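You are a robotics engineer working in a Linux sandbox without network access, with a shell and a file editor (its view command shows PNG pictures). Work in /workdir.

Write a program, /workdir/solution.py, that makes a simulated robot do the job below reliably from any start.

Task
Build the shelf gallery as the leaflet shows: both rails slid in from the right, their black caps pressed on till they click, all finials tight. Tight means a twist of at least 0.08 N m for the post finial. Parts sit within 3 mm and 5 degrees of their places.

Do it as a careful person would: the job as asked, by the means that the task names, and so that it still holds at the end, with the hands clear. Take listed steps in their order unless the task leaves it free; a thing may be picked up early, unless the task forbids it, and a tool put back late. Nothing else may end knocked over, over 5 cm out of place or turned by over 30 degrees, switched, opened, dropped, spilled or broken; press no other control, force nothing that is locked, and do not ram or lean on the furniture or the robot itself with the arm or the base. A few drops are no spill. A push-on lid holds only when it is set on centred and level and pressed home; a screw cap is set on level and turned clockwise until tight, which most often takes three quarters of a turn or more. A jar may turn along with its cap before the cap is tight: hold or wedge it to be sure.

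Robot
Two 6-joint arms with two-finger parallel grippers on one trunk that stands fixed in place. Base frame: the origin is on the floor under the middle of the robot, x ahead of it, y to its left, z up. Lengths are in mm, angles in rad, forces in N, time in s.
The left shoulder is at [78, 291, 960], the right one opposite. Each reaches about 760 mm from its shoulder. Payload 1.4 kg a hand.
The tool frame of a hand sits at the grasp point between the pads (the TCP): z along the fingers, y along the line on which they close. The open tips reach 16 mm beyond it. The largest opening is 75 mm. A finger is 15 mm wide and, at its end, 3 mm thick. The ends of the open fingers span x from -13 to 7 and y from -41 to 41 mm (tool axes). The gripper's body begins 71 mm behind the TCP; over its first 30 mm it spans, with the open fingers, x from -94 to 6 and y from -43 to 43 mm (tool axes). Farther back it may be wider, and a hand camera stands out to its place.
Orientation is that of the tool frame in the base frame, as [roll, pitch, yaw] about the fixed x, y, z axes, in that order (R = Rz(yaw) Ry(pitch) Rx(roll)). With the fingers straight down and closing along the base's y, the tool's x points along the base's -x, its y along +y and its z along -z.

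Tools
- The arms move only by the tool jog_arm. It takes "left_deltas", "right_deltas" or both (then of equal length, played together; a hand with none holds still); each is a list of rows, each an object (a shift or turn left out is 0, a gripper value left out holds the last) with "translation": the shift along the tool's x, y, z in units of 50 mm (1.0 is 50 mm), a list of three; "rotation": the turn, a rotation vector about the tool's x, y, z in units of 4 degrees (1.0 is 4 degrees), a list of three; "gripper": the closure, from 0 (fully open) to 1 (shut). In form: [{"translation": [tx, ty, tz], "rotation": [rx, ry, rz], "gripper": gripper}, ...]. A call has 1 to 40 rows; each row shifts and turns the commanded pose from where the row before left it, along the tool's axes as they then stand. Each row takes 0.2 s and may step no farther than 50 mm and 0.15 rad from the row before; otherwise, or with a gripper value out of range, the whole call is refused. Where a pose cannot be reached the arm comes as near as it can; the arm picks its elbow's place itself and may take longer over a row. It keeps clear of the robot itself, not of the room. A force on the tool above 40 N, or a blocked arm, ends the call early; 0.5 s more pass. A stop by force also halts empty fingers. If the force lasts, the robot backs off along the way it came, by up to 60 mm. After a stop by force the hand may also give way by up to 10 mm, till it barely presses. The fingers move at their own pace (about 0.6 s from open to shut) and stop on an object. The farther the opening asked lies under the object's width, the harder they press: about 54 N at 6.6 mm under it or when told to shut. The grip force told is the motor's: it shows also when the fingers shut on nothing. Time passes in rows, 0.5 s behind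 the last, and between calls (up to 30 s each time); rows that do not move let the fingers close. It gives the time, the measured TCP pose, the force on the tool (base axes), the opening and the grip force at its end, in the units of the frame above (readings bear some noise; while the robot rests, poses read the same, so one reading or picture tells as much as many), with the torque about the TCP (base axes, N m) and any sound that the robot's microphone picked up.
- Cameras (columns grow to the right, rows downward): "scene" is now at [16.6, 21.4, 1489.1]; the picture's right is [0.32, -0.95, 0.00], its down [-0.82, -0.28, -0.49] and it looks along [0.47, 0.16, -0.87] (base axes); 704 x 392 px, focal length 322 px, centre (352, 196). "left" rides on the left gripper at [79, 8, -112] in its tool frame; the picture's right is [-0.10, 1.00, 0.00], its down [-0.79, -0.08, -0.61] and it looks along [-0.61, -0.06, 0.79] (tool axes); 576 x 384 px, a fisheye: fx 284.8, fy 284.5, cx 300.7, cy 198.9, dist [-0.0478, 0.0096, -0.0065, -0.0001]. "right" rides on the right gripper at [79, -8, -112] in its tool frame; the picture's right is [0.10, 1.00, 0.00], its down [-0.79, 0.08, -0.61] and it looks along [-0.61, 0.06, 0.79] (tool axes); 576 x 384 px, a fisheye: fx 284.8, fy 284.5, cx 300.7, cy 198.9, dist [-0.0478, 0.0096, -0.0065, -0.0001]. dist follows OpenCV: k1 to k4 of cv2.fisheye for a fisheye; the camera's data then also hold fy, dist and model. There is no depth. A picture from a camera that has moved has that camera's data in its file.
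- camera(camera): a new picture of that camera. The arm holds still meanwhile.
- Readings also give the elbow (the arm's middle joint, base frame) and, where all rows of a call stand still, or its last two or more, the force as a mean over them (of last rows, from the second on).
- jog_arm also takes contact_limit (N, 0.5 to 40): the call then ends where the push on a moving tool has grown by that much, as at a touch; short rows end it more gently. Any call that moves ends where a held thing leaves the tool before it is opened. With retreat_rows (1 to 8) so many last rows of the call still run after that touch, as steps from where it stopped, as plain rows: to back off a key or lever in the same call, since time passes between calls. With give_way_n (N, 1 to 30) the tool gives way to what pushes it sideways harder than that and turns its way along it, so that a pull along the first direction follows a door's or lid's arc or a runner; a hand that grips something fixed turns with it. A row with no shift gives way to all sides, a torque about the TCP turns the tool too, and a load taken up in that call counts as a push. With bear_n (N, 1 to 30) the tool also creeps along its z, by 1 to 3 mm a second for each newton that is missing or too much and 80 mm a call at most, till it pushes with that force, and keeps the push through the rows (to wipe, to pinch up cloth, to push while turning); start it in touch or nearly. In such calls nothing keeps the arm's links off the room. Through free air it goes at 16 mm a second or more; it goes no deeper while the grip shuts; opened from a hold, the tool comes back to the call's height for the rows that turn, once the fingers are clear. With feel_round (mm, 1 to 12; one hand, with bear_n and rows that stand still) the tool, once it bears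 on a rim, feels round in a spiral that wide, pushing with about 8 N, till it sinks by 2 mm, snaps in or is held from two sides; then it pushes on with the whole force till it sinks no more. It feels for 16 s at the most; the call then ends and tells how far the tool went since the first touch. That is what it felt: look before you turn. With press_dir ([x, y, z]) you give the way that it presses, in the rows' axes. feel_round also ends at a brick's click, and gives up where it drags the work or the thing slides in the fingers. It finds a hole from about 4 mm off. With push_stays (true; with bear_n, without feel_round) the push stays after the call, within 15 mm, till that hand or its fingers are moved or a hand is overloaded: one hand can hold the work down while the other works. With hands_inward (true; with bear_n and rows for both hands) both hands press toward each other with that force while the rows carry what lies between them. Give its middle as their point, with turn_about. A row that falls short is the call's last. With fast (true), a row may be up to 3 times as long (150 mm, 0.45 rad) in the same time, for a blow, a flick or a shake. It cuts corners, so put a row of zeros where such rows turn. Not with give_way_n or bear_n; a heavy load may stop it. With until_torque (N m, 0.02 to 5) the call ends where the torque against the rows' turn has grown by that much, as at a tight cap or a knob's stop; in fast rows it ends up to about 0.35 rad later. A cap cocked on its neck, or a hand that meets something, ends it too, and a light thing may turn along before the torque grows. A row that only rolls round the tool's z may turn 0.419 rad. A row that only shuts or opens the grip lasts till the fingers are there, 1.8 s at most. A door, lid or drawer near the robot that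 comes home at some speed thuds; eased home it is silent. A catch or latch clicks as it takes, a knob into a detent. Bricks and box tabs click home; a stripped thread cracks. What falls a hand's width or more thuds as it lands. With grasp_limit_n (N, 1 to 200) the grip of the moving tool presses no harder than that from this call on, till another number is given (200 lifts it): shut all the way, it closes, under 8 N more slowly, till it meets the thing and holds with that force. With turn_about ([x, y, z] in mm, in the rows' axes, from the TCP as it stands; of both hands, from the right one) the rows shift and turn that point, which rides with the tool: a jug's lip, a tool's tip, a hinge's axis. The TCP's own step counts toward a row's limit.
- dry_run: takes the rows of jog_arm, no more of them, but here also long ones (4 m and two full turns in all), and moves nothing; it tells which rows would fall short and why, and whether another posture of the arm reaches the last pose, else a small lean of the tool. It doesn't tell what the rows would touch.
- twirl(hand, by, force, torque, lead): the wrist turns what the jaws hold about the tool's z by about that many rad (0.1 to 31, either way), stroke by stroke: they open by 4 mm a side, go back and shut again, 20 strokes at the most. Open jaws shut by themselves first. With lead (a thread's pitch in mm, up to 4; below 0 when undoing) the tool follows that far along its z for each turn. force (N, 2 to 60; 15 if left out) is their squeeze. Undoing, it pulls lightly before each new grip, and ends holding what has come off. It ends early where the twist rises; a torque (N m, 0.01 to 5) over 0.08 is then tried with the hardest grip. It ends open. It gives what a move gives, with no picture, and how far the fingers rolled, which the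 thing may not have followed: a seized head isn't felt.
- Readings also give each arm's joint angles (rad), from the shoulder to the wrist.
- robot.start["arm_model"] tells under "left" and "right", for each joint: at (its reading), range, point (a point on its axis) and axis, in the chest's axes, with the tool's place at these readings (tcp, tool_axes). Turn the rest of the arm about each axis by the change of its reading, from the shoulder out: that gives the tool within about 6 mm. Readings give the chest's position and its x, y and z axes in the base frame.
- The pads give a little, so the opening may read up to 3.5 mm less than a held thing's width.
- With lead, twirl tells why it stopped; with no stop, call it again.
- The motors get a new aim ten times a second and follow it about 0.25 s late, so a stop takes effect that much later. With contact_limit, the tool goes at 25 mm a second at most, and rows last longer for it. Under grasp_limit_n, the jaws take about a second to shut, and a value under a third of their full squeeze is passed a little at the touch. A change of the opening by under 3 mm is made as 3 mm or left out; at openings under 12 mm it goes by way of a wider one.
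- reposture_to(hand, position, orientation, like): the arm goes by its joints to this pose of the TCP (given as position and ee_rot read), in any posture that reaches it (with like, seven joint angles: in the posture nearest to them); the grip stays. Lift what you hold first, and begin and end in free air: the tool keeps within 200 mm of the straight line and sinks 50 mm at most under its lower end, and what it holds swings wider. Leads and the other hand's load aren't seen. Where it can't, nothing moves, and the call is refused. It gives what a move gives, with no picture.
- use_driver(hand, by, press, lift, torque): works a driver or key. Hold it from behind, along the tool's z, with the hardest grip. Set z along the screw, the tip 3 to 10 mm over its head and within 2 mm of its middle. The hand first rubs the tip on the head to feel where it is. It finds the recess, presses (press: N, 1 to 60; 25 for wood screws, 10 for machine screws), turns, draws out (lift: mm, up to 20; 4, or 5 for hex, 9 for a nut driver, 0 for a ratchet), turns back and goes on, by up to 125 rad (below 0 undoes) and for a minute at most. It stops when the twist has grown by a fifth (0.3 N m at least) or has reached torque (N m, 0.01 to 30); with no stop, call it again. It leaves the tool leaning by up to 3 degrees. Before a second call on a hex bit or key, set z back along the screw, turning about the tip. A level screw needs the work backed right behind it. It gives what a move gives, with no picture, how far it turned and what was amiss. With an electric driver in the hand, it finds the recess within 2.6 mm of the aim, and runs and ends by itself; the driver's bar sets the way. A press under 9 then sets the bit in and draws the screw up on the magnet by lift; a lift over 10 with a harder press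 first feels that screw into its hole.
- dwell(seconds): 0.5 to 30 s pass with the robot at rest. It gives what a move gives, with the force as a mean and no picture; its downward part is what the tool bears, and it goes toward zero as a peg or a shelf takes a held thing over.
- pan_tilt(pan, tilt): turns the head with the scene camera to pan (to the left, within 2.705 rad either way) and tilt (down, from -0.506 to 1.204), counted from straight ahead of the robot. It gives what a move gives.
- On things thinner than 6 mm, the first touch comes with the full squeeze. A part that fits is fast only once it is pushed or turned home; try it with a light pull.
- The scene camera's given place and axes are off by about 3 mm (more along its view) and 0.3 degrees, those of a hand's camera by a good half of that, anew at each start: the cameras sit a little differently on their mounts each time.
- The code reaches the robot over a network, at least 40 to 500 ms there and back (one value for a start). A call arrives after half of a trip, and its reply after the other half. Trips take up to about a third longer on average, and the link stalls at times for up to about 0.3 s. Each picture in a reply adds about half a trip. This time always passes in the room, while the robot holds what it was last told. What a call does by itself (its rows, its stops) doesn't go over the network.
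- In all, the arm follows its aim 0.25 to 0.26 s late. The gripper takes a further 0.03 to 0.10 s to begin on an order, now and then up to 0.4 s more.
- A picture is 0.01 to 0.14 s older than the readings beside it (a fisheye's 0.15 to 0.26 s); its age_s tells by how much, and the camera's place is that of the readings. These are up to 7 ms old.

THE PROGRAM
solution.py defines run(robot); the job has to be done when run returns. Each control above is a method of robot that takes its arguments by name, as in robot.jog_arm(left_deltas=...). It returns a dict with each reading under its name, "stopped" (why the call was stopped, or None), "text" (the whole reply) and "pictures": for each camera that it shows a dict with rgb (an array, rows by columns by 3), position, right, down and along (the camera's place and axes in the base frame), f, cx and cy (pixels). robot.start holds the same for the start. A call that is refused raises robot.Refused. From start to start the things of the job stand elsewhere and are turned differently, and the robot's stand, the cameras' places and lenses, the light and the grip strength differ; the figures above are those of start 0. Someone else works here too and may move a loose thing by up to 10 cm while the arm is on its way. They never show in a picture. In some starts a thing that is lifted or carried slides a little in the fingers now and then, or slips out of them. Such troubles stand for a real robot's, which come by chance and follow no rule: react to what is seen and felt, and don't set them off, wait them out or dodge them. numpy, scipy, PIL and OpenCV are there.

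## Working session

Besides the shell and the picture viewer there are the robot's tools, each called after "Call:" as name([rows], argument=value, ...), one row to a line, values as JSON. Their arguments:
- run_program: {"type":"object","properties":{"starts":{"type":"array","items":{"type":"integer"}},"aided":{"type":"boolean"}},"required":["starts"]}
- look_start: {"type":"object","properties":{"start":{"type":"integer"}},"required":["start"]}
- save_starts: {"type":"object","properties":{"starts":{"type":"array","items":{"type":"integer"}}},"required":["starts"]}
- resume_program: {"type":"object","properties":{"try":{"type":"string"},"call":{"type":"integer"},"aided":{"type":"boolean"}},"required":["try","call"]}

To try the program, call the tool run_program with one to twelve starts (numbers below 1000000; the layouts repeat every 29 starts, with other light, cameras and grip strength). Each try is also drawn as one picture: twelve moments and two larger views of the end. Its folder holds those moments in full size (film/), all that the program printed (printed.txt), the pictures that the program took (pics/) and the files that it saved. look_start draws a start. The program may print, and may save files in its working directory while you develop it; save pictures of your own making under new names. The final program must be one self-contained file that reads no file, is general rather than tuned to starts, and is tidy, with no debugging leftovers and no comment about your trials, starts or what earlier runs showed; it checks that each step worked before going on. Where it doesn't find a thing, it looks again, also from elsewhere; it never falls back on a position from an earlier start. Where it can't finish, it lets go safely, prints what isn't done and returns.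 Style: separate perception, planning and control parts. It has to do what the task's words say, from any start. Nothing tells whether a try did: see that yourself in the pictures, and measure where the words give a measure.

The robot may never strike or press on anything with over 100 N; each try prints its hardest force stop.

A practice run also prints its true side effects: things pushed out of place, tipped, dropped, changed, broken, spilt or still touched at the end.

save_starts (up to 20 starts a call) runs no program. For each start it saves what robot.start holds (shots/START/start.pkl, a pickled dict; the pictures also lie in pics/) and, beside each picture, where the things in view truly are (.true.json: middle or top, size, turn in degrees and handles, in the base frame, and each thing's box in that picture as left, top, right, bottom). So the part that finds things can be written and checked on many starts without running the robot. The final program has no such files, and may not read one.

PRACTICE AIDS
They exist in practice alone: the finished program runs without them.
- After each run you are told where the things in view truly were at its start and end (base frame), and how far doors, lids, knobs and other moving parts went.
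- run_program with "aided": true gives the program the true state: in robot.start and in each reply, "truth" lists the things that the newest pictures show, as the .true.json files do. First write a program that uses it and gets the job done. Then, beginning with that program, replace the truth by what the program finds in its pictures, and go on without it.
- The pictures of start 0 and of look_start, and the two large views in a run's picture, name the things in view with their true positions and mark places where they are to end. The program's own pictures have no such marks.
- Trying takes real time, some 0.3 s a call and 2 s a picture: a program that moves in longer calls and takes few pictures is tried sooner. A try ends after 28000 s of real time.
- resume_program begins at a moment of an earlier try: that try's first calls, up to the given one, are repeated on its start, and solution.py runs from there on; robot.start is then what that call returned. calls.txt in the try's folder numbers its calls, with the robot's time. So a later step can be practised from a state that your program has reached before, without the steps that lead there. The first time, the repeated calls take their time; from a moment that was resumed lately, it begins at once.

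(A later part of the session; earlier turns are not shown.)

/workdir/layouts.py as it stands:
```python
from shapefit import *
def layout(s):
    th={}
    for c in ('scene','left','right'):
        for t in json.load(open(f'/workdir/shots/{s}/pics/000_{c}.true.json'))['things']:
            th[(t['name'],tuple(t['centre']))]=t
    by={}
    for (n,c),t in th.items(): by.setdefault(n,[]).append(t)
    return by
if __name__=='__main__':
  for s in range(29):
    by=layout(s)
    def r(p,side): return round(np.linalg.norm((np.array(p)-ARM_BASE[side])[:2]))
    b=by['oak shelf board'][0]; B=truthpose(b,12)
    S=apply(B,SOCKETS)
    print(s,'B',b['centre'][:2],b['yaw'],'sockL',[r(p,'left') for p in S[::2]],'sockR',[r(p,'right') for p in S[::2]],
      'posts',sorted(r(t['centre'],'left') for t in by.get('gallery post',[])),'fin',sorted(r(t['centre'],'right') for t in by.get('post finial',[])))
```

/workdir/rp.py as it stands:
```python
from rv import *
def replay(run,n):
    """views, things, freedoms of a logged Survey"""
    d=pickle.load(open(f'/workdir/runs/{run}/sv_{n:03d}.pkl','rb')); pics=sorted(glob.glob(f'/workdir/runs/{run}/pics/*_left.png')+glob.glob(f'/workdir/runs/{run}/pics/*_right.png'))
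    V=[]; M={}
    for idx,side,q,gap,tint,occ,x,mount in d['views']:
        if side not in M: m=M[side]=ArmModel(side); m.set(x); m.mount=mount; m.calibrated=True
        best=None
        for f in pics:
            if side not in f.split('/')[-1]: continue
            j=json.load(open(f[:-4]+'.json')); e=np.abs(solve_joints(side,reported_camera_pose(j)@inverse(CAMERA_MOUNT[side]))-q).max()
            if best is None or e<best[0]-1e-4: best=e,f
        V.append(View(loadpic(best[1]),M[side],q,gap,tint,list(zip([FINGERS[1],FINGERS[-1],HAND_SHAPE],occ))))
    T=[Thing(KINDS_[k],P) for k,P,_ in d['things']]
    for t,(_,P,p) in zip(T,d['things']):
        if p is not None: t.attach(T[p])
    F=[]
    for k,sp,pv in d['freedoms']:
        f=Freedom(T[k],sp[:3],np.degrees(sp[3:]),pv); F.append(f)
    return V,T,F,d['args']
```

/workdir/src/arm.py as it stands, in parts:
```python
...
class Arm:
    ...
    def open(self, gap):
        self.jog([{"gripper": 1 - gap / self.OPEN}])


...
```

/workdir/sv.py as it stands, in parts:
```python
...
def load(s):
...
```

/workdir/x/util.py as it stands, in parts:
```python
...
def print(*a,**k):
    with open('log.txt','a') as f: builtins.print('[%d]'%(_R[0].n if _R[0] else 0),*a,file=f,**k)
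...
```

```bash
cd /workdir && cat src/scene.py
```

```text
# ----------------------------------------------------------------------------
# Perception: the things on the table, and refining their poses from views
# ----------------------------------------------------------------------------
SURE, LIKELY = 0.62, 0.45


class Stance:
    """A way in which a part rests. Cut at `level` over the ground it shows a length by width footprint;
    `poses` are those that the part may have with that footprint on the origin and along x."""

    def __init__(self, name, level, footprint, poses, on_table=False):
        self.name, self.level, self.footprint, self.poses, self.on_table = name, level, footprint, poses, on_table


def upright(*turns):
    return [pose(rot_z(math.radians(a))) for a in turns]


def lying(middle, height, droop, turns=(0, 180), spins=(0,)):
    """Poses on the side, with the point `middle` of the axis at `height` and the far end `droop` degrees down."""
    axes = [rot_z(math.radians(a)) @ rot_y(math.radians(90 + droop)) @ rot_z(math.radians(b))
            for a in turns for b in spins]
    return [pose(R, UP * height - R[:, 2] * middle) for R in axes]


class Kind:
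    """`top` is the height of the face on which parts may rest, for kinds that have one."""

    def __init__(self, name, shape, count, stances, top=None):
        self.name, self.shape, self.count, self.stances, self.top = name, shape, count, stances, top


BOARD = Kind("board", BOARD_SHAPE, 1, [Stance("flat", 22, (400, 140), upright(0, 180), True)], BOARD_TOP)
HOLDER = Kind("post holder", HOLDER_SHAPE, 1, [Stance("flat", 22, (130, 110), upright(0, 90), True)], 24.0)
RAIL_REST = Kind("rail rest", RAIL_REST_SHAPE, 1, [Stance("flat", 8, (220, 90), upright(0), True)], 6.0)
CAP_REST = Kind("cap rest", CAP_REST_SHAPE, 1, [Stance("flat", 8, (90, 40), upright(0), True)], 8.4)
RAIL = Kind("rail", RAIL_SHAPE, 2, [Stance("racked", 20, (360, 8), lying(RAIL_LENGTH / 2, 20, 0), True),
                                    Stance("lying", 6, (360, 8), lying(RAIL_LENGTH / 2, 6, 0.6))])
POST = Kind("post", POST_SHAPE, 5, [Stance("upright", 60, (20, 20), upright(0, 30, 60, 90, 120, 150)),
                                    Stance("lying", 12, (88, 20), lying(46, 10.6, 2.9, spins=(0, 90)))])
FINIAL = Kind("finial", FINIAL_SHAPE, 5, [Stance("lying", 10, (32, 20), lying(16, 10, 5.5, range(0, 360, 45))),
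                                          Stance("upright", 12, (22, 22), upright(0))])
CAP = Kind("cap", CAP_SHAPE, 2, [Stance("lying", 8, (24, 15), lying(12, 7.6, 0, range(0, 360, 45))),
                                 Stance("upright", 12, (16, 16), upright(0))])
HEAD = Kind("rail's head", HEAD_SHAPE, 2, [])
END_FOR_END = pose(rot_x(math.pi), UP * RAIL_LENGTH)


class Thing:
    """A part or fixture. It rests in a stance, or rides with its `parent`: the board, or an arm.
    `seat` is the place on the board in which it sits, or into which it is going."""

    def __init__(self, kind, T, stance=None):
        self.kind, self.shape, self.stance = kind, kind.shape, stance
        self.parent, self.local, self.seat = None, T, None

    @property
    def pose(self):
        return self.local if self.parent is None else self.parent.pose @ self.local

    @pose.setter
    def pose(self, T):
        self.local = T if self.parent is None else inverse(self.parent.pose) @ T

    @property
    def middle(self):
        return apply(self.pose, self.shape.middle)

    def attach(self, parent):
        T = self.pose
        self.parent = parent
        self.pose = T


class Freedom:
    """How far a thing may be from its believed pose: spreads of shift (mm) and turn (degrees) in a pivot frame."""

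    def __init__(self, thing, shift, turn, pivot=None):
        self.thing, self.spread = thing, np.concatenate([shift, np.radians(turn)])
        self.pivot = pose(p=thing.middle) if pivot is None else pivot


class Survey:
    """The poses of some things that fit a few views best. `commit` takes them over."""

    CAMERA_SPREAD = vec(0.7, 0.7, 0.7, 0.003, 0.003, 0.003)

    def __init__(self, views, freedoms, things, reaches=(8, 4, 2.5), spacing=4.0):
        self.views, self.freedoms = views, freedoms
        self.believed = {thing: thing.pose for thing in list(things) + [f.thing for f in freedoms]}
        self.slots = {f.thing: k for k, f in enumerate(freedoms)}
        self.moving = [t for t in self.believed if t in self.slots or t.parent in self.slots]
        self.pairs = [(k, thing) for k, view in enumerate(views) for thing in self.moving if view.may_show(thing)]
        sightings = [Sighting(views[k].picture, thing.shape, lambda x, k=k, t=thing: self._seen(k, t, x),
                              lambda x, k=k, t=thing: self._others(k, t, x)) for k, thing in self.pairs]
        cameras = [self.CAMERA_SPREAD * (1 if view.model is views[0].model else 3) for view in views[1:]]
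        prior = np.concatenate([f.spread for f in freedoms] + cameras)
        self.fit = Fit(sightings, prior, reaches=reaches, spacing=spacing)

    def pose_of(self, thing, x=None):
        x = self.fit.x if x is None else x
        T = self.believed[thing]
        for mover in (thing, thing.parent):
            if mover in self.slots:
                k = self.slots[mover]
                pivot = self.freedoms[k].pivot
                T = pivot @ twist(x[6 * k:6 * k + 6]) @ inverse(pivot) @ T
        return T

    def _from_base(self, k, x):
        at = 6 * (len(self.freedoms) + k - 1)
        return self.views[k].from_base if k == 0 else twist(x[at:at + 6]) @ self.views[k].from_base

    def _seen(self, k, thing, x):
        return self._from_base(k, x) @ self.pose_of(thing, x)

    def _others(self, k, thing, x):
        from_base = self._from_base(k, x)
        bodies = [(t.shape, self.pose_of(t, x)) for t in self.believed if t is not thing] + self.views[k].occluders
        return [(shape, from_base @ T) for shape, T in bodies]

    def support(self, thing):
        """The share that the pictures bear out of the visible edges of a thing and of what is fixed to it,
        and how many samples these make."""
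        rows = [(s, e) for (_, t), s, e in zip(self.pairs, self.fit.support, self.fit.extent)
                if t is thing or t.parent is thing and t not in self.slots]
        support, extent = np.sum(rows, axis=0) if rows else (0.0, 0.0)
        return support / max(extent, 1e-6), extent

    def filling(self, thing):
        """The share of the thing's visible area that has its material's colour."""
        total, count = 0.0, 1e-6
        for k, view in enumerate(self.views):
            if (k, thing) in self.pairs:
                v, u = np.nonzero(silhouette(view.lens, [(thing.shape, self._seen(k, thing, self.fit.x))]))
                every = slice(None, None, len(u) // 400 + 1)
                uv = np.column_stack([u, v])[every][view.picture.blocked[v, u][every] == 0]
                bodies = [(thing.shape, self._seen(k, thing, self.fit.x))] + self._others(k, thing, self.fit.x)
                uv = uv[first_hit(bodies, view.lens.rays(uv))[1] == 0]
                total += view.picture.looks_like(thing.shape.material)[uv[:, 1], uv[:, 0]].sum()
                count += len(uv)
        return total / count

    def merit(self, thing):
        return self.support(thing)[0] * min(self.filling(thing) / 0.6, 1.0)

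    def confirms(self, thing, share=0.5, extent=12):
        found, length = self.support(thing)
        return found > share and length > extent

    def commit(self):
        poses = {thing: self.pose_of(thing) for thing in self.moving}
        for thing in sorted(poses, key=lambda t: t.parent is not None):
            thing.pose = poses[thing]


def search(views, things, part, starts, freedoms):
    """The survey that shows a part best, begun from one pose after the other till there is no doubt.

    `freedoms()` gives the freedoms for the part as it then lies."""
    def survey_from(T):
        part.pose = T
        survey = Survey(views, freedoms(), things, (12, 6, 3.5, 2.5))
        share, extent = survey.support(part)
        return (share - 0.35) * extent, survey

    was = part.pose
    merit, best = survey_from(was)
    for T in starts:
        if best.confirms(part, SURE):
            break
        rival, survey = survey_from(T)
        if rival > max(1.2 * merit, 3):
            merit, best = survey_from(survey.pose_of(part))
    part.pose = was
    return best


class Seat:
    """A part's place in the board's frame. The part comes out of it along `way`."""

    def __init__(self, name, kind, T):
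        self.name, self.kind, self.pose = name, kind, T
        self.way = T[:3, 2] * (-1 if kind is RAIL else 1)

    def at(self, out, spin=0.0):
        return shifted(self.pose, out * self.way) @ pose(rot_z(spin))

    def out(self, local):
        return (local - self.pose)[:3, 3] @ self.way


POST_SEATS = [Seat("post %d" % (k + 1), POST, pose(p=socket - UP * TENON)) for k, socket in enumerate(SOCKETS)]
FINIAL_SEATS = [Seat("finial %d" % (k + 1), FINIAL, seat.at(POST_TOP)) for k, seat in enumerate(POST_SEATS)]
RAIL_SEATS = [Seat(name + " rail", RAIL, pose(rot_y(-math.pi / 2), SOCKETS[-1] + vec(POST_WIDTH / 2 + RAIL_HEAD, 0, z - TENON)))
              for name, z in zip(("lower", "upper"), POST_HOLES)]
CAP_SEATS = [Seat("cap of the " + seat.name, CAP, seat.at(CAP_DEPTH - RAIL_LENGTH)) for seat in RAIL_SEATS]


def board_about(board, point):
    return Freedom(board, (3, 3, 2), (0.25, 0.25, 0.4), pose(p=point))


def sight_in_seat(views, things, part, outs):
    """How far a part stands out of its seat, searched for from each of `outs`; None if it isn't there."""
    board, seat, found = part.parent, part.seat, [(0.5 if part.kind is RAIL else LIKELY, None)]
    for out in outs:
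        probe = Thing(HEAD if part.kind is RAIL else part.kind, seat.at(out))
        probe.parent = board
        chosen, play = best_views(views, probe, 4), 0.8 + out / 80
        if chosen:
            freedoms = [board_about(board, probe.middle), Freedom(probe, (play, play, 4), (0.7, 0.7, 2.5), probe.pose)]
            survey = Survey(chosen, freedoms, [t for t in things if t is not part], (10, 6, 3.5, 2.5))
            if survey.support(probe)[1] > 6 and survey.confirms(board):
                found.append((survey.merit(probe), seat.out(inverse(survey.pose_of(board)) @ survey.pose_of(probe))))
    return max(found, key=lambda entry: entry[0])[1]


def locate_in_seat(views, things, part):
    """Like `sight_in_seat`, from near where the part is believed to be; a rail is then sought all along its way."""
    out, step = part.seat.out(part.local), 8 if part.kind is RAIL else 4
    found = sight_in_seat(views, things, part, {max(round(out + step * k), 0) for k in range(-2, 3)})
    if found is None and part.kind is RAIL:
        found = sight_in_seat(views, things, part, range(0, 270, step))
    return found


# ----------------------------------------------------------------------------
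# Perception: finding things in overhead maps made from several views
# ----------------------------------------------------------------------------
def vote(views, material, points, explained=()):
    """From -1 to 1 for each of the points (m, n, 3): whether the views show the material there.

    What is seen of the bodies in `explained` doesn't count."""
    total, weight = 0.0, 0.02
    for view in views:
        clear = 1 - np.maximum(view.picture.blocked, view.mask_of(explained, view.from_base, 2))
        clear[[0, -1]], clear[:, [0, -1]] = 0, 0
        seen = apply(view.from_base, points)
        uv = view.lens.project(seen)
        w = read_along(clear, uv) * (seen[..., 2] > 0) * (300 / np.linalg.norm(seen, axis=-1).clip(200)) ** 2
        total = total + w * (2 * read_along(view.picture.looks_like(material), uv) - 1)
        weight = weight + w
    return (total / weight).astype(np.float32)


def solidity(views, thing):
    """The vote for the least convincing third of a part's axis, or for a fixture's middle."""
    points = BEADS[thing.kind][:, :3] if thing.kind in BEADS else [thing.shape.middle]
    votes = np.sort(vote(views, thing.shape.material, apply(thing.pose, points)[None])[0])
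    return votes[:math.ceil(len(votes) / 3)].mean()


class Overhead:
    """A grid over the table on which the views vote for materials."""

    def __init__(self, views, low, high, cell):
        self.views, self.cell = views, cell
        self.xy = np.stack(np.meshgrid(*[np.arange(a, b, cell) for a, b in zip(low, high)], indexing="ij"), -1)

    def votes(self, material, z, explained=()):
        return vote(self.views, material, np.dstack([self.xy, np.broadcast_to(z, self.xy.shape[:2])]), explained)

    def places(self, votes, length, width, most):
        """The best few (score, x, y, turn) for a footprint with the material inside and not around it."""
        rim = max(8.0, 0.12 * width)
        half = int((math.hypot(length, width) / 2 + rim) / self.cell) + 2
        x, y = np.indices((2 * half + 1,) * 2) * self.cell - half * self.cell
        best, best_turn = np.full(votes.shape, -1.0), np.zeros(votes.shape)
        count = 1 if length == width else int(np.clip(math.pi * length / min(width, 40), 8, 120))
        for turn in np.arange(count) * math.pi / count:
            u, v = x * math.cos(turn) + y * math.sin(turn), y * math.cos(turn) - x * math.sin(turn)
            out = np.maximum(np.abs(u) - length / 2, np.abs(v) - width / 2)
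            inside, around = ramp(out, 0, -self.cell), (out > 2) & (out < rim + 2)
            kernel = (0.6 * inside / inside.sum() - 0.4 * around / around.sum()).astype(np.float32)
            score = cv2.filter2D(votes, -1, kernel, borderType=cv2.BORDER_CONSTANT)
            best_turn[score > best], best = turn, np.maximum(best, score)
        found = []
        while len(found) < most and best.max() > 0.2:
            at = np.unravel_index(best.argmax(), best.shape)
            found.append((best[at], *self.xy[at], best_turn[at]))
            local = (self.xy - self.xy[at]) @ rot_z(best_turn[at])[:2, :2]
            best[(np.abs(local) < vec(length, width) * 0.7 + 4).all(-1)] = -1
        return found


def ground_height(things, xy):
    """Height of what lies under the points: the table, or the top of a fixture."""
    z = np.full(np.shape(xy)[:-1], TABLE_Z)
    for thing in things:
        if thing.kind.top is not None:
            local = (xy - thing.pose[:2, 3]) @ thing.pose[:2, :2]
            z[(np.abs(local) < thing.shape.corners.max(0)[:2]).all(-1)] = TABLE_Z + thing.kind.top
    return z


def best_views(views, thing, count):
    """The views that show most of a thing, each from a different direction."""
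    corners = apply(thing.pose, thing.shape.corners[::max(len(thing.shape.corners) // 16, 1)])
    worth = np.array([view.shows(corners).mean() / np.linalg.norm(view.camera[:3, 3] - thing.middle) for view in views])
    sights = np.array([unit(view.camera[:3, 3] - thing.middle) for view in views])
    chosen = []
    while len(chosen) < count and worth.max() > 0:
        k = worth.argmax()
        chosen.append(views[k])
        worth = worth * (1 - 0.5 * ramp(sights @ sights[k], 0.8, 1.0))
        worth[k] = 0
    return chosen


def try_place(views, things, kind, stance, place, slack):
    """The best-fitting thing of a kind at a place on the table, as a list of at most one (merit, thing)."""
    _, x, y, turn = place
    z = TABLE_Z if stance.on_table else float(ground_height(things, vec(x, y)))
    swing = min(20.0, 600 * slack / stance.footprint[0])
    tilt = 0.3 if kind.top else 1.5
    best = None
    for local in stance.poses:
        thing = Thing(kind, pose(rot_z(turn), vec(x, y, z)) @ local, stance)
        chosen = best_views(views, thing, 4)
        if chosen:
            freedom = Freedom(thing, (5 * slack, 5 * slack, 1.5 * slack), (tilt * slack, tilt * slack, swing))
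            survey = Survey(chosen, [freedom], things, (10 * slack, 6, 3.5, 2.5), 5.0)
            share, extent = survey.support(thing)
            if extent > 12 and (best is None or share > best[0]):
                best = share, thing, survey
    if best is None:
        return []
    share, thing, survey = best
    survey.commit()
    merit = survey.merit(thing)
    if kind is RAIL:
        thing.pose = max((thing.pose, thing.pose @ END_FOR_END), key=lambda T: head_evidence(views, things, T))
        merit = (merit + solidity(views, thing)) / 2
    return [(merit, thing)]


def head_evidence(views, things, T):
    """Above zero where the views show a rail's head at T, below where they show that there is none."""
    head = Thing(HEAD, T)
    chosen = best_views(views, head, 4)
    if not chosen:
        return 0.0
    survey = Survey(chosen, [Freedom(head, (1, 1, 3), (1, 1, 1), T)], things)
    return (survey.merit(head) - 0.3) * survey.support(head)[1]


def find(views, things, kind, wanted, area, slack=1.0):
    """Up to `wanted` things of a kind that the views show in an area (two corners), besides the known `things`."""
    overhead = Overhead(views, *area, 2.0 if kind.top is None else 4.0)
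    material, tried = kind.shape.material, []
    ground = ground_height(things, overhead.xy)

    def best(least):
        chosen = []
        for merit, thing in sorted(tried, key=lambda entry: -entry[0]):
            if merit > least and not any(overlap(thing, other) for other in list(things) + chosen):
                chosen.append(thing)
        return chosen[:wanted]

    for stance in kind.stances:
        explained = [(t.shape, t.pose) for t in list(things) + best(SURE) if t.shape.material == material]
        votes = overhead.votes(material, stance.level + (TABLE_Z if stance.on_table else ground), explained)
        for place in overhead.places(votes, *stance.footprint, wanted - len(best(SURE)) + 3):
            tried += try_place(views, list(things) + best(SURE), kind, stance, place, slack)
            if len(best(SURE)) == wanted:
                return best(SURE)
    return best(LIKELY)


def board_guesses(views):
    """Rough poses of the board, either way round, from views of arms that aren't calibrated yet."""
    overhead = Overhead(views, (150, -500), (950, 700), 4.0)
    places = overhead.places(overhead.votes("board", TABLE_Z + BOARD_TOP), *BOARD.stances[0].footprint, 1)
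    return [pose(rot_z(turn), vec(x, y, TABLE_Z)) @ local for _, x, y, turn in places for local in BOARD.stances[0].poses]


def refind_board(views, things, board):
    """Follows the board, with what is fitted to it, to where the views show it. Returns whether they do."""
    was, found = board.pose, []
    moved = [T for T in board_guesses(views) if T[:3, 0] @ was[:3, 0] > 0]
    for board.pose in [was] + moved:
        survey = Survey(best_views(views, board, 6), [Freedom(board, (10, 10, 1), (0.1, 0.1, 3))], things, (20, 10, 5, 2.5), 6.0)
        found.append((survey.support(board)[0], survey.pose_of(board)))
    share, T = max(found, key=lambda entry: entry[0])
    board.pose = pose(rot_z(math.atan2(T[1, 0], T[0, 0])), vec(T[0, 3], T[1, 3], TABLE_Z)) if share > LIKELY else was
    return share > LIKELY


def table_area(views):
    """Two corners of the table top: the largest patch of its colour."""
    overhead = Overhead(views, (100, -800), (1100, 1000), 8.0)
    votes = cv2.blur(overhead.votes("table", TABLE_Z), (3, 3))
    _, labels, stats, _ = cv2.connectedComponentsWithStats((votes > -0.2).astype(np.uint8) & (votes != 0))
    xy = overhead.xy[labels == 1 + stats[1:, cv2.CC_STAT_AREA].argmax()]
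    return np.percentile(xy, 0.5, axis=0) - 15, np.percentile(xy, 99.5, axis=0) + 15


def overlap(a, b):
    """Whether two things claim the same room."""
    return min(b.shape.distance(apply(inverse(b.pose), a.middle)), a.shape.distance(apply(inverse(a.pose), b.middle))) < 3.0


class Clutter:
    """Height map of what stands on the table besides the kit. The leaflet leans away from the robot."""

    CELL, SLOPE, HIGHEST = 6.0, 1.4, 270.0

    def __init__(self, views, things, area):
        self.low = area[0] + 45
        overhead = Overhead(views, self.low, area[1] - 45, self.CELL)
        foreign = overhead.votes("table", TABLE_Z, [(t.shape, t.pose) for t in things]) < -0.6
        foreign = cv2.morphologyEx(foreign.astype(np.uint8), cv2.MORPH_OPEN, np.ones((9, 9), np.uint8))
        foreign[-1] = 1
        behind = np.maximum.accumulate(cv2.dilate(foreign, np.ones((5, 5), np.uint8)), axis=0)
        self.heights = TABLE_Z + np.minimum(np.cumsum(behind, axis=0) * self.CELL * self.SLOPE, self.HIGHEST)

    def height(self, xy):
        cell = np.clip(((xy - self.low) / self.CELL).round().astype(int), 0, np.array(self.heights.shape) - 1)
        return self.heights[cell[..., 0], cell[..., 1]]
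```

```bash
cd /workdir && cat src/room.py
```

```text
# ----------------------------------------------------------------------------
# Planning: clearances, and routes between postures
# ----------------------------------------------------------------------------
def beads_along(*heights_and_radii):
    """Balls (x, y, z, radius) on a part's axis, which stand in for it in clearance checks."""
    return np.array([(0, 0, z, r) for z, r in heights_and_radii], float)


BEADS = {POST: beads_along((7, 7.5), (19, 14), *[(z, 11) for z in (31, 43, 55, 67, 79)], (91, 5)),
         FINIAL: beads_along((7, 11), (22.6, 9.2)),
         CAP: beads_along((7, 8), (17, 8)),
         RAIL: beads_along((4, 8), *[(z, 4.5) for z in np.arange(15, RAIL_LENGTH, 8)])}
FINGER_SOLIDS = FINGERS[1].solids + FINGER_ROOTS[1].solids
CAMERA_BODY = Solid([(x, y, z) for x, z in ((86, -101), (100, -120), (81, -136), (66, -117)) for y in (-20, 20)])
HAND_SOLIDS = [box((-94, 8), (-48, 48), (-125, -66)), box((-84, -4), (-40, 40), (-200, -125)),
               box((0, 78), (-16, 16), (-150, -112)), CAMERA_BODY]
HAND_SHAPE = Shape("black", HAND_SOLIDS)
FINGER_PROBES = np.array([(x, y, z) for z, back, thick in ((16, -4.4, 3), (8, -9.5, 4), (0, -15, 5.4), (-11, -24.4, 7.2),
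                                                           (-24, -31, 13), (-37, -38, 18), (-50, -60, 25))
                          for x in (7, back) for y in (0, thick)])
HAND_PROBES = np.vstack([s.corners for s in HAND_SOLIDS] +
                        [[(x, y, -66) for x in (-94, -60, -26, 8) for y in (-48, -16, 16, 48)]])
HAND_BEADS = vec((-65, 0, -95, 58), (-20, 0, -95, 58), (40, 0, -130, 30), (84, 0, -120, 30))
LINK_RADIUS = 66.0
ROBOT_BLOCKS = [(pose(p=vec(40, 0, 815)), vec(123, 453, 33)), (pose(p=vec(0, 0, 1200)), vec(50, 50, 360))] + \
               [(pose(p=base - 35 * UP), vec(52, 52, 80)) for base in ARM_BASE.values()]


def carried(T, points):
    """Points (k, 3) under each of the poses (n, 4, 4)."""
    return points @ T[..., :3, :3].swapaxes(-1, -2) + T[..., None, :3, 3]


def placed_beads(T, beads):
    points = carried(T, beads[:, :3])
    return np.concatenate([points, np.broadcast_to(beads[:, 3:], points.shape[:-1] + (1,))], -1)


def bead_gap(a, b):
    """Least distance between the balls a (n, k, 4) and the balls b (m, 4), for each n."""
    square = (a[..., :3] ** 2).sum(-1)[..., None] + (b[:, :3] ** 2).sum(-1) - 2 * a[..., :3] @ b[:, :3].T
    return (np.sqrt(np.maximum(square, 0)) - a[..., 3:] - b[:, 3]).min((1, 2), initial=1e3)


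def link_beads(side, q):
    """Balls along the upper arm, the forearm and the wrist, for postures (n, 6)."""
    def limb(length, angle):
        return length * np.column_stack([np.sin(angle) * np.cos(q[:, 0]), np.sin(angle) * np.sin(q[:, 0]), np.cos(angle)])
    shoulder = ARM_BASE[side] + limb(SHOULDER_OUT, math.pi / 2 + 0 * q[:, 0])
    elbow = shoulder + limb(UPPER_ARM, q[:, 1])
    knuckle = elbow + limb(FOREARM[2], q[:, 1] + q[:, 2] - math.pi / 2)
    wrist = knuckle + limb(FOREARM[0], q[:, 1] + q[:, 2])
    centre = wrist + limb(WRIST_DROP, q[:, 1:4].sum(1))
    points = np.stack([shoulder + t * (elbow - shoulder) for t in (0.4, 0.6, 0.8, 1)] +
                      [knuckle + t * (wrist - knuckle) for t in (0, 0.25, 0.5, 0.75, 1)] + [centre], 1)
    return np.concatenate([points, np.full(points.shape[:2] + (1,), LINK_RADIUS)], -1)


class Room:
    """What one arm has to keep clear of: things, clutter, the table, the robot and, if given, the other arm."""

    TIP_LEEWAY = 4.0

    def __init__(self, model, things, clutter, other=None):
        self.model, self.clutter = model, clutter
        self.blocks = list(ROBOT_BLOCKS)
        beads = [np.zeros((0, 4))]
        for thing in things:
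            if thing.kind in BEADS:
                beads.append(placed_beads(thing.pose, BEADS[thing.kind]))
            else:
                self.blocks += [(thing.pose @ pose(p=s.middle), np.ptp(s.corners, axis=0) / 2) for s in thing.shape.solids]
        self.other = np.zeros((0, 4))
        if other is not None:
            fingers = [(x, s * (other.gap / 2 + y), z, r) for s in (1, -1)
                       for x, y, z, r in ((0, 2, 8, 10), (-8, 3, -10, 18), (-20, 10, -42, 32))]
            self.other = np.vstack([placed_beads(other.pose, np.vstack([HAND_BEADS, fingers])),
                                    link_beads(other.side, other.q[None] + other.model.offsets)[0]])
        self.beads = np.vstack(beads + [self.other])

    def above_ground(self, points):
        """Distance of points from the table, the clutter, the fixtures and the robot's stand."""
        gap = points[..., 2] - self.clutter.height(points[..., :2])
        for T, half in self.blocks:
            out = np.abs(apply(inverse(T), points)) - half
            gap = np.minimum(gap, np.linalg.norm(np.maximum(out, 0), axis=-1) + np.minimum(out.max(-1), 0))
        return gap

    def hand_clearance(self, tools, gap):
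        """Room around the hand at tool poses (n, 4, 4); the fingertips count as a little farther off the ground."""
        probes = np.vstack([FINGER_PROBES * vec(1, s, 1) + vec(0, s * gap / 2, 0) for s in (1, -1)] + [HAND_PROBES])
        clear = (self.above_ground(carried(tools, probes)) + self.TIP_LEEWAY * (probes[:, 2] > 4)).min(1)
        at = tools[:, :3, 3]
        near = self.beads[np.linalg.norm(self.beads[:, :3] - np.clip(self.beads[:, :3], at.min(0), at.max(0)), axis=1) < 280]
        local = (near[:, :3] - at[:, None]) @ tools[:, :3, :3]
        beyond = np.abs(local[..., 1]) - gap / 2
        folded = np.stack([local[..., 0], np.maximum(beyond, 0), local[..., 2]], -1)
        distance = np.min([s.distance(folded) for s in FINGER_SOLIDS], axis=0)
        distance = np.where(beyond < 0, np.hypot(distance, beyond), distance)
        distance = np.min([distance] + [s.distance(local) for s in HAND_SOLIDS], axis=0)
        return np.minimum(clear, (distance - near[:, 3]).min(1, initial=1e3))

    def part_clearance(self, kind, poses):
        beads = placed_beads(poses, BEADS[kind])
        return np.minimum((self.above_ground(beads[..., :3]) - beads[..., 3]).min(1), bead_gap(beads, self.beads))

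    def link_clearance(self, q):
        return bead_gap(link_beads(self.model.side, q + self.model.offsets), self.other)

    def other_clearance(self, tools):
        """Room between the other arm and this one, at tool poses (n, 4, 4)."""
        postures = np.nan_to_num(self.model.rough_joints(tools))
        return np.minimum(self.link_clearance(postures), bead_gap(placed_beads(tools, HAND_BEADS), self.other))

    def clearance(self, q, gap, held=None):
        """Room around the arm and what it holds, at postures (n, 6)."""
        tools = np.array([self.model.tool(one, 0.0) for one in q])
        clear = np.minimum(self.hand_clearance(tools, gap), self.link_clearance(q))
        return clear if held is None else np.minimum(clear, self.part_clearance(held.kind, tools @ held.local))


JOINT_LEVERS = vec(450, 450, 350, 220, 160, 130)
TRAVEL_CLEARANCE = 25.0


def joint_steps(waypoints, step):
    out = [waypoints[0]]
    for a, b in zip(waypoints, waypoints[1:]):
        out += list(np.linspace(a, b, int(np.abs(b - a).max() / step) + 2)[1:])
    return np.array(out)


def postures_above(model, q):
    """Postures with the tool turned as at q, but higher and, where need be, nearer to the robot."""
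    T = model.tool(q)
    found = []
    for rise in (25, 70, 130, 200):
        tools = np.array([shifted(T, rise * UP - back * heading(q[0])) for back in range(0, 200, 20)])
        postures = model.rough_joints(tools)
        found += list(postures[joint_margin(postures) > 0.04][:1])
    back = np.array([shifted(T, -d * T[:3, 2]) for d in (40, 100)])
    return found + [p for p in model.rough_joints(back) if joint_margin(p) > 0.04]


def hub_postures(model):
    tools = [pose(tool_down(bearing + turn, 0.25), ARM_BASE[model.side] + 370 * heading(bearing) + 20 * UP)
             for bearing in np.radians(np.arange(-60, 61, 30)) for turn in (-1.3, 0, 1.3)]
    return [q for q in model.rough_joints(np.array(tools)) if joint_margin(q) > 0.04]


def plan_route(room, start, goal, gap, held, widening):
    """Waypoints (postures) of a short way from start to goal that keeps clear, or None.

    Near the ends it may be tight, but it has to get wider by `widening` mm for each mm."""
    nodes = np.array([start, goal] + postures_above(room.model, start) + postures_above(room.model, goal) +
                     hub_postures(room.model))
    cost = np.linalg.norm((nodes[:, None] - nodes) * JOINT_LEVERS, axis=-1) + 30
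    at_ends = room.clearance(nodes[:2], gap, held)
    checked = set()
    for _ in range(150):
        _, previous = dijkstra(cost, indices=0, return_predecessors=True)
        if previous[1] < 0:
            break
        chain = [1]
        while chain[0] != 0:
            chain.insert(0, previous[chain[0]])
        for edge in zip(chain, chain[1:]):
            if edge not in checked:
                path = joint_steps(nodes[list(edge)], 0.025)
                from_ends = np.linalg.norm((path[:, None] - nodes[:2]) * JOINT_LEVERS, axis=-1)
                needed = np.minimum((at_ends - 2.5 + widening * from_ends).min(1), TRAVEL_CLEARANCE)
                if (room.clearance(path, gap, held) < needed).any():
                    cost[edge] = np.inf
                    break
                checked.add(edge)
        else:
            return list(nodes[chain[1:]])
    return None


def insight(eyes, focus):
    """What views from the eyes (..., 3) tell of a point's place, as information matrices."""
    sight = focus - eyes
    square = (sight ** 2).sum(-1)[..., None, None]
    return (np.eye(3) - sight[..., :, None] * sight[..., None, :] / square) * 180 ** 2 / np.maximum(square, 150 ** 2)


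def doubt(information, axis):
    """The error (about mm) that is left of a point's place, mainly across an axis."""
    weights = np.eye(3) - 0.8 * np.outer(axis, axis)
    return np.sqrt(np.einsum("ij,...ji", weights, np.linalg.inv(information + 0.03 * np.eye(3))) / 2)


def share_seen(eye, points, bodies):
    return (first_hit([(shape, shifted(T, -eye)) for shape, T in bodies], points - eye, 0.5)[0] >= 1).mean()


def plan_lookouts(room, present, points, bodies, known, axis):
    """Tool poses from which the camera, looking past the bodies, adds most to what is `known` of some points.

    Returns the best few, each with what will be known then."""
    model, focus = room.model, points.mean(0)
    bearing = bearing_of(focus, model.side)
    tools = [present]
    for turn, lean, aside in itertools.product(range(-120, 121, 15), (-15, 0, 15, 30, 45, 60), (-0.55, 0, 0.55)):
        R = tool_down(bearing + math.radians(turn), math.radians(lean))
        tools += [pose(R, focus - R @ (model.mount[:3, 3] + reach * unit(vec(ahead, aside, 1))))
                  for reach in (170, 210, 260, 320, 400) for ahead in (-0.16, -0.38)]
    tools = np.array(tools)
    q = model.rough_joints(tools)
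    seen = (focus - tools[:, :3, 3])[:, None] @ tools[:, :3, :3] - model.mount[:3, 3]
    ahead, aside = (seen[:, 0, k] / seen[:, 0, 2] for k in (0, 1))
    usable = (joint_margin(q) > 0.08) & (seen[:, 0, 2] > 0) & (np.abs(ahead + 0.27) < 0.17) & (np.abs(aside) < 0.7)
    tools, q = tools[usable], q[usable]
    eyes = (tools @ model.mount)[:, :3, 3]
    gains = insight(eyes, focus)
    extra = 1 + 0.2 * np.abs(aside[usable]) + 0.15 * (np.flatnonzero(usable) > 0) + 0.3 * ramp(joint_margin(q), 0.35, 0.1)
    cost = doubt(known + gains, axis) * extra
    cost[np.minimum(room.hand_clearance(tools, 75.0), room.link_clearance(q)) < 28] = np.inf
    found = []
    for k in np.argsort(cost)[:min(np.isfinite(cost).sum(), 120)]:
        then = known + gains[k] * share_seen(eyes[k], points, bodies) ** 3
        found.append((doubt(then, axis) * extra[k], tools[k], then))
    return [entry[1:] for entry in sorted(found, key=lambda entry: entry[0])[:6]]
```

```bash
cd /workdir && cat wl.py rs.py | head -80; python - <<'E'
import json,glob,math
for s in range(29):
    f=glob.glob(f'shots/{s}/pics/*scene*.true.json')
    d=json.load(open(f[0]))
    T=d if isinstance(d,list) else d.get('things',d)
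    b=[t for t in T if 'board' in t['name']]
    if b:
        b=b[0];a=math.radians(b['yaw']);c=b['centre']
        def P(x,y): return (c[0]+x*math.cos(a)-y*math.sin(a), c[1]+x*math.sin(a)+y*math.cos(a))
        cap=P(-190,-45);g=P(120,-45)
        r=lambda p,y:round(math.hypot(p[0]-60,p[1]-y))
        print(s,c[:2],b['yaw'],'cap L/R',r(cap,300),r(cap,-300),'hold L/R',r(g,300),r(g,-300))
E
```

```text
from layouts import *
class FlatClutter:
    def __init__(s,x): s.x=x
    def height(s,xy): return TABLE_Z+np.clip((xy[...,0]-s.x)*1.4,0,270)*(np.abs(xy[...,1]-s.y)<230)
KINDS={'oak shelf board':(BOARD,12),'post holder':(HOLDER,12),'rail rest':(RAIL_REST,10),'end cap rest':(CAP_REST,5),'gallery rail':(RAIL,181.5),'gallery post':(POST,48),'post finial':(FINIAL,16),'rail end cap':(CAP,12)}
def world(s):
    by=layout(s); things=[]
    for n,(kind,z) in KINDS.items():
        for t in by.get(n,[]):
            T=truthpose(t,z); st=kind.stances[0]
            if kind.top is None:
                ly=abs(T[2,2])<0.5; st=[x for x in kind.stances if (x.name=='upright')!=ly][0]
                if ly: T[:3,:3]=rot_z(math.atan2(T[1,2],T[0,2]))@rot_y(math.acos(T[2,2]))
            things.append(Thing(kind,T,st))
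    B=things[0].pose; c=FlatClutter(max(B[0,3]+170,max(t.middle[0] for t in things if abs(t.middle[1]-B[1,3])<230)+30)); c.y=B[1,3]
    front=min(t.middle[0] for t in things)-45
    return things,c,(vec(front-15,-600),vec(front+715,700))
from rp import *
import builtins,re; P=builtins.print
def tour_views(run,b,last,count=17):
    """views of the tour that ended at call `last`"""
    pics=sorted((int(f.split('/')[-1].split('_')[0]),f) for f in glob.glob(f'/workdir/runs/{run}/pics/*.png'))
    first=[int(l.split()[0]) for l in open(f'/workdir/runs/{run}/calls.txt') if l.strip().endswith('camera') and int(l.split()[0])<=last][-count:]
    V=[]; off=pics[3][0]-3 if pics[3][0]<10 else 0
    cams=[int(l.split()[0]) for l in open(f'/workdir/runs/{run}/calls.txt') if l.strip().endswith('camera')]
    for c,(n,f) in zip(cams,pics[3:]):
        if c in first:
            sd='left' if 'left' in f.split('/')[-1] else 'right'; raw=loadpic(f)
            V.append(View(raw,b.arms[sd].model,solve_joints(sd,reported_camera_pose(raw)@inverse(CAMERA_MOUNT[sd])),75,b.arms[sd].table_tint))
    return V
0 [568.0, 107.0] -100.0 cap L/R 497 780 hold L/R 537 533
1 [526.0, 192.0] -79.0 cap L/R 392 773 hold L/R 503 576
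2 [496.0, 101.0] -88.0 cap L/R 385 704 hold L/R 509 484
3 [509.0, 91.0] 108.0 cap L/R 667 594 hold L/R 462 690
4 [503.0, 129.0] -68.0 cap L/R 330 675 hold L/R 537 538
5 [557.0, 171.0] 109.0 cap L/R 669 675 hold L/R 500 781
6 [415.0, 81.0] -81.0 cap L/R 283 628 hold L/R 477 417
7 [479.0, 65.0] -83.0 cap L/R 355 651 hold L/R 530 457
8 [443.0, 186.0] -88.0 cap L/R 340 751 hold L/R 415 500
9 [535.0, 55.0] 82.0 cap L/R 660 519 hold L/R 552 711
10 [446.0, 73.0] -87.0 cap L/R 333 651 hold L/R 493 428
11 [598.0, 50.0] -88.0 cap L/R 490 726 hold L/R 621 547
12 [408.0, 150.0] -91.0 cap L/R 309 710 hold L/R 404 447
13 [566.0, 155.0] -91.0 cap L/R 467 795 hold L/R 530 569
14 [480.0, 5.0] -84.0 cap L/R 372 605 hold L/R 571 428
15 [499.0, 213.0] -87.0 cap L/R 397 799 hold L/R 452 559
16 [494.0, 9.0] -91.0 cap L/R 405 635 hold L/R 564 431
17 [537.0, 221.0] -102.0 cap L/R 487 858 hold L/R 449 581
18 [499.0, 145.0] 89.0 cap L/R 592 544 hold L/R 487 745
19 [468.0, 3.0] -94.0 cap L/R 391 622 hold L/R 545 401
20 [552.0, 139.0] -88.0 cap L/R 441 766 hold L/R 532 552
21 [570.0, 116.0] -84.0 cap L/R 445 747 hold L/R 568 560
22 [574.0, 31.0] 105.0 cap L/R 750 627 hold L/R 545 698
23 [663.0, 77.0] -106.0 cap L/R 613 838 hold L/R 619 594
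24 [482.0, 73.0] -100.0 cap L/R 412 701 hold L/R 491 443
25 [556.0, 264.0] 101.0 cap L/R 615 694 hold L/R 525 863
26 [525.0, 183.0] -91.0 cap L/R 430 796 hold L/R 480 554
27 [470.0, 150.0] -90.0 cap L/R 367 737 hold L/R 454 492
28 [511.0, 109.0] 92.0 cap L/R 630 549 hold L/R 497 723
```

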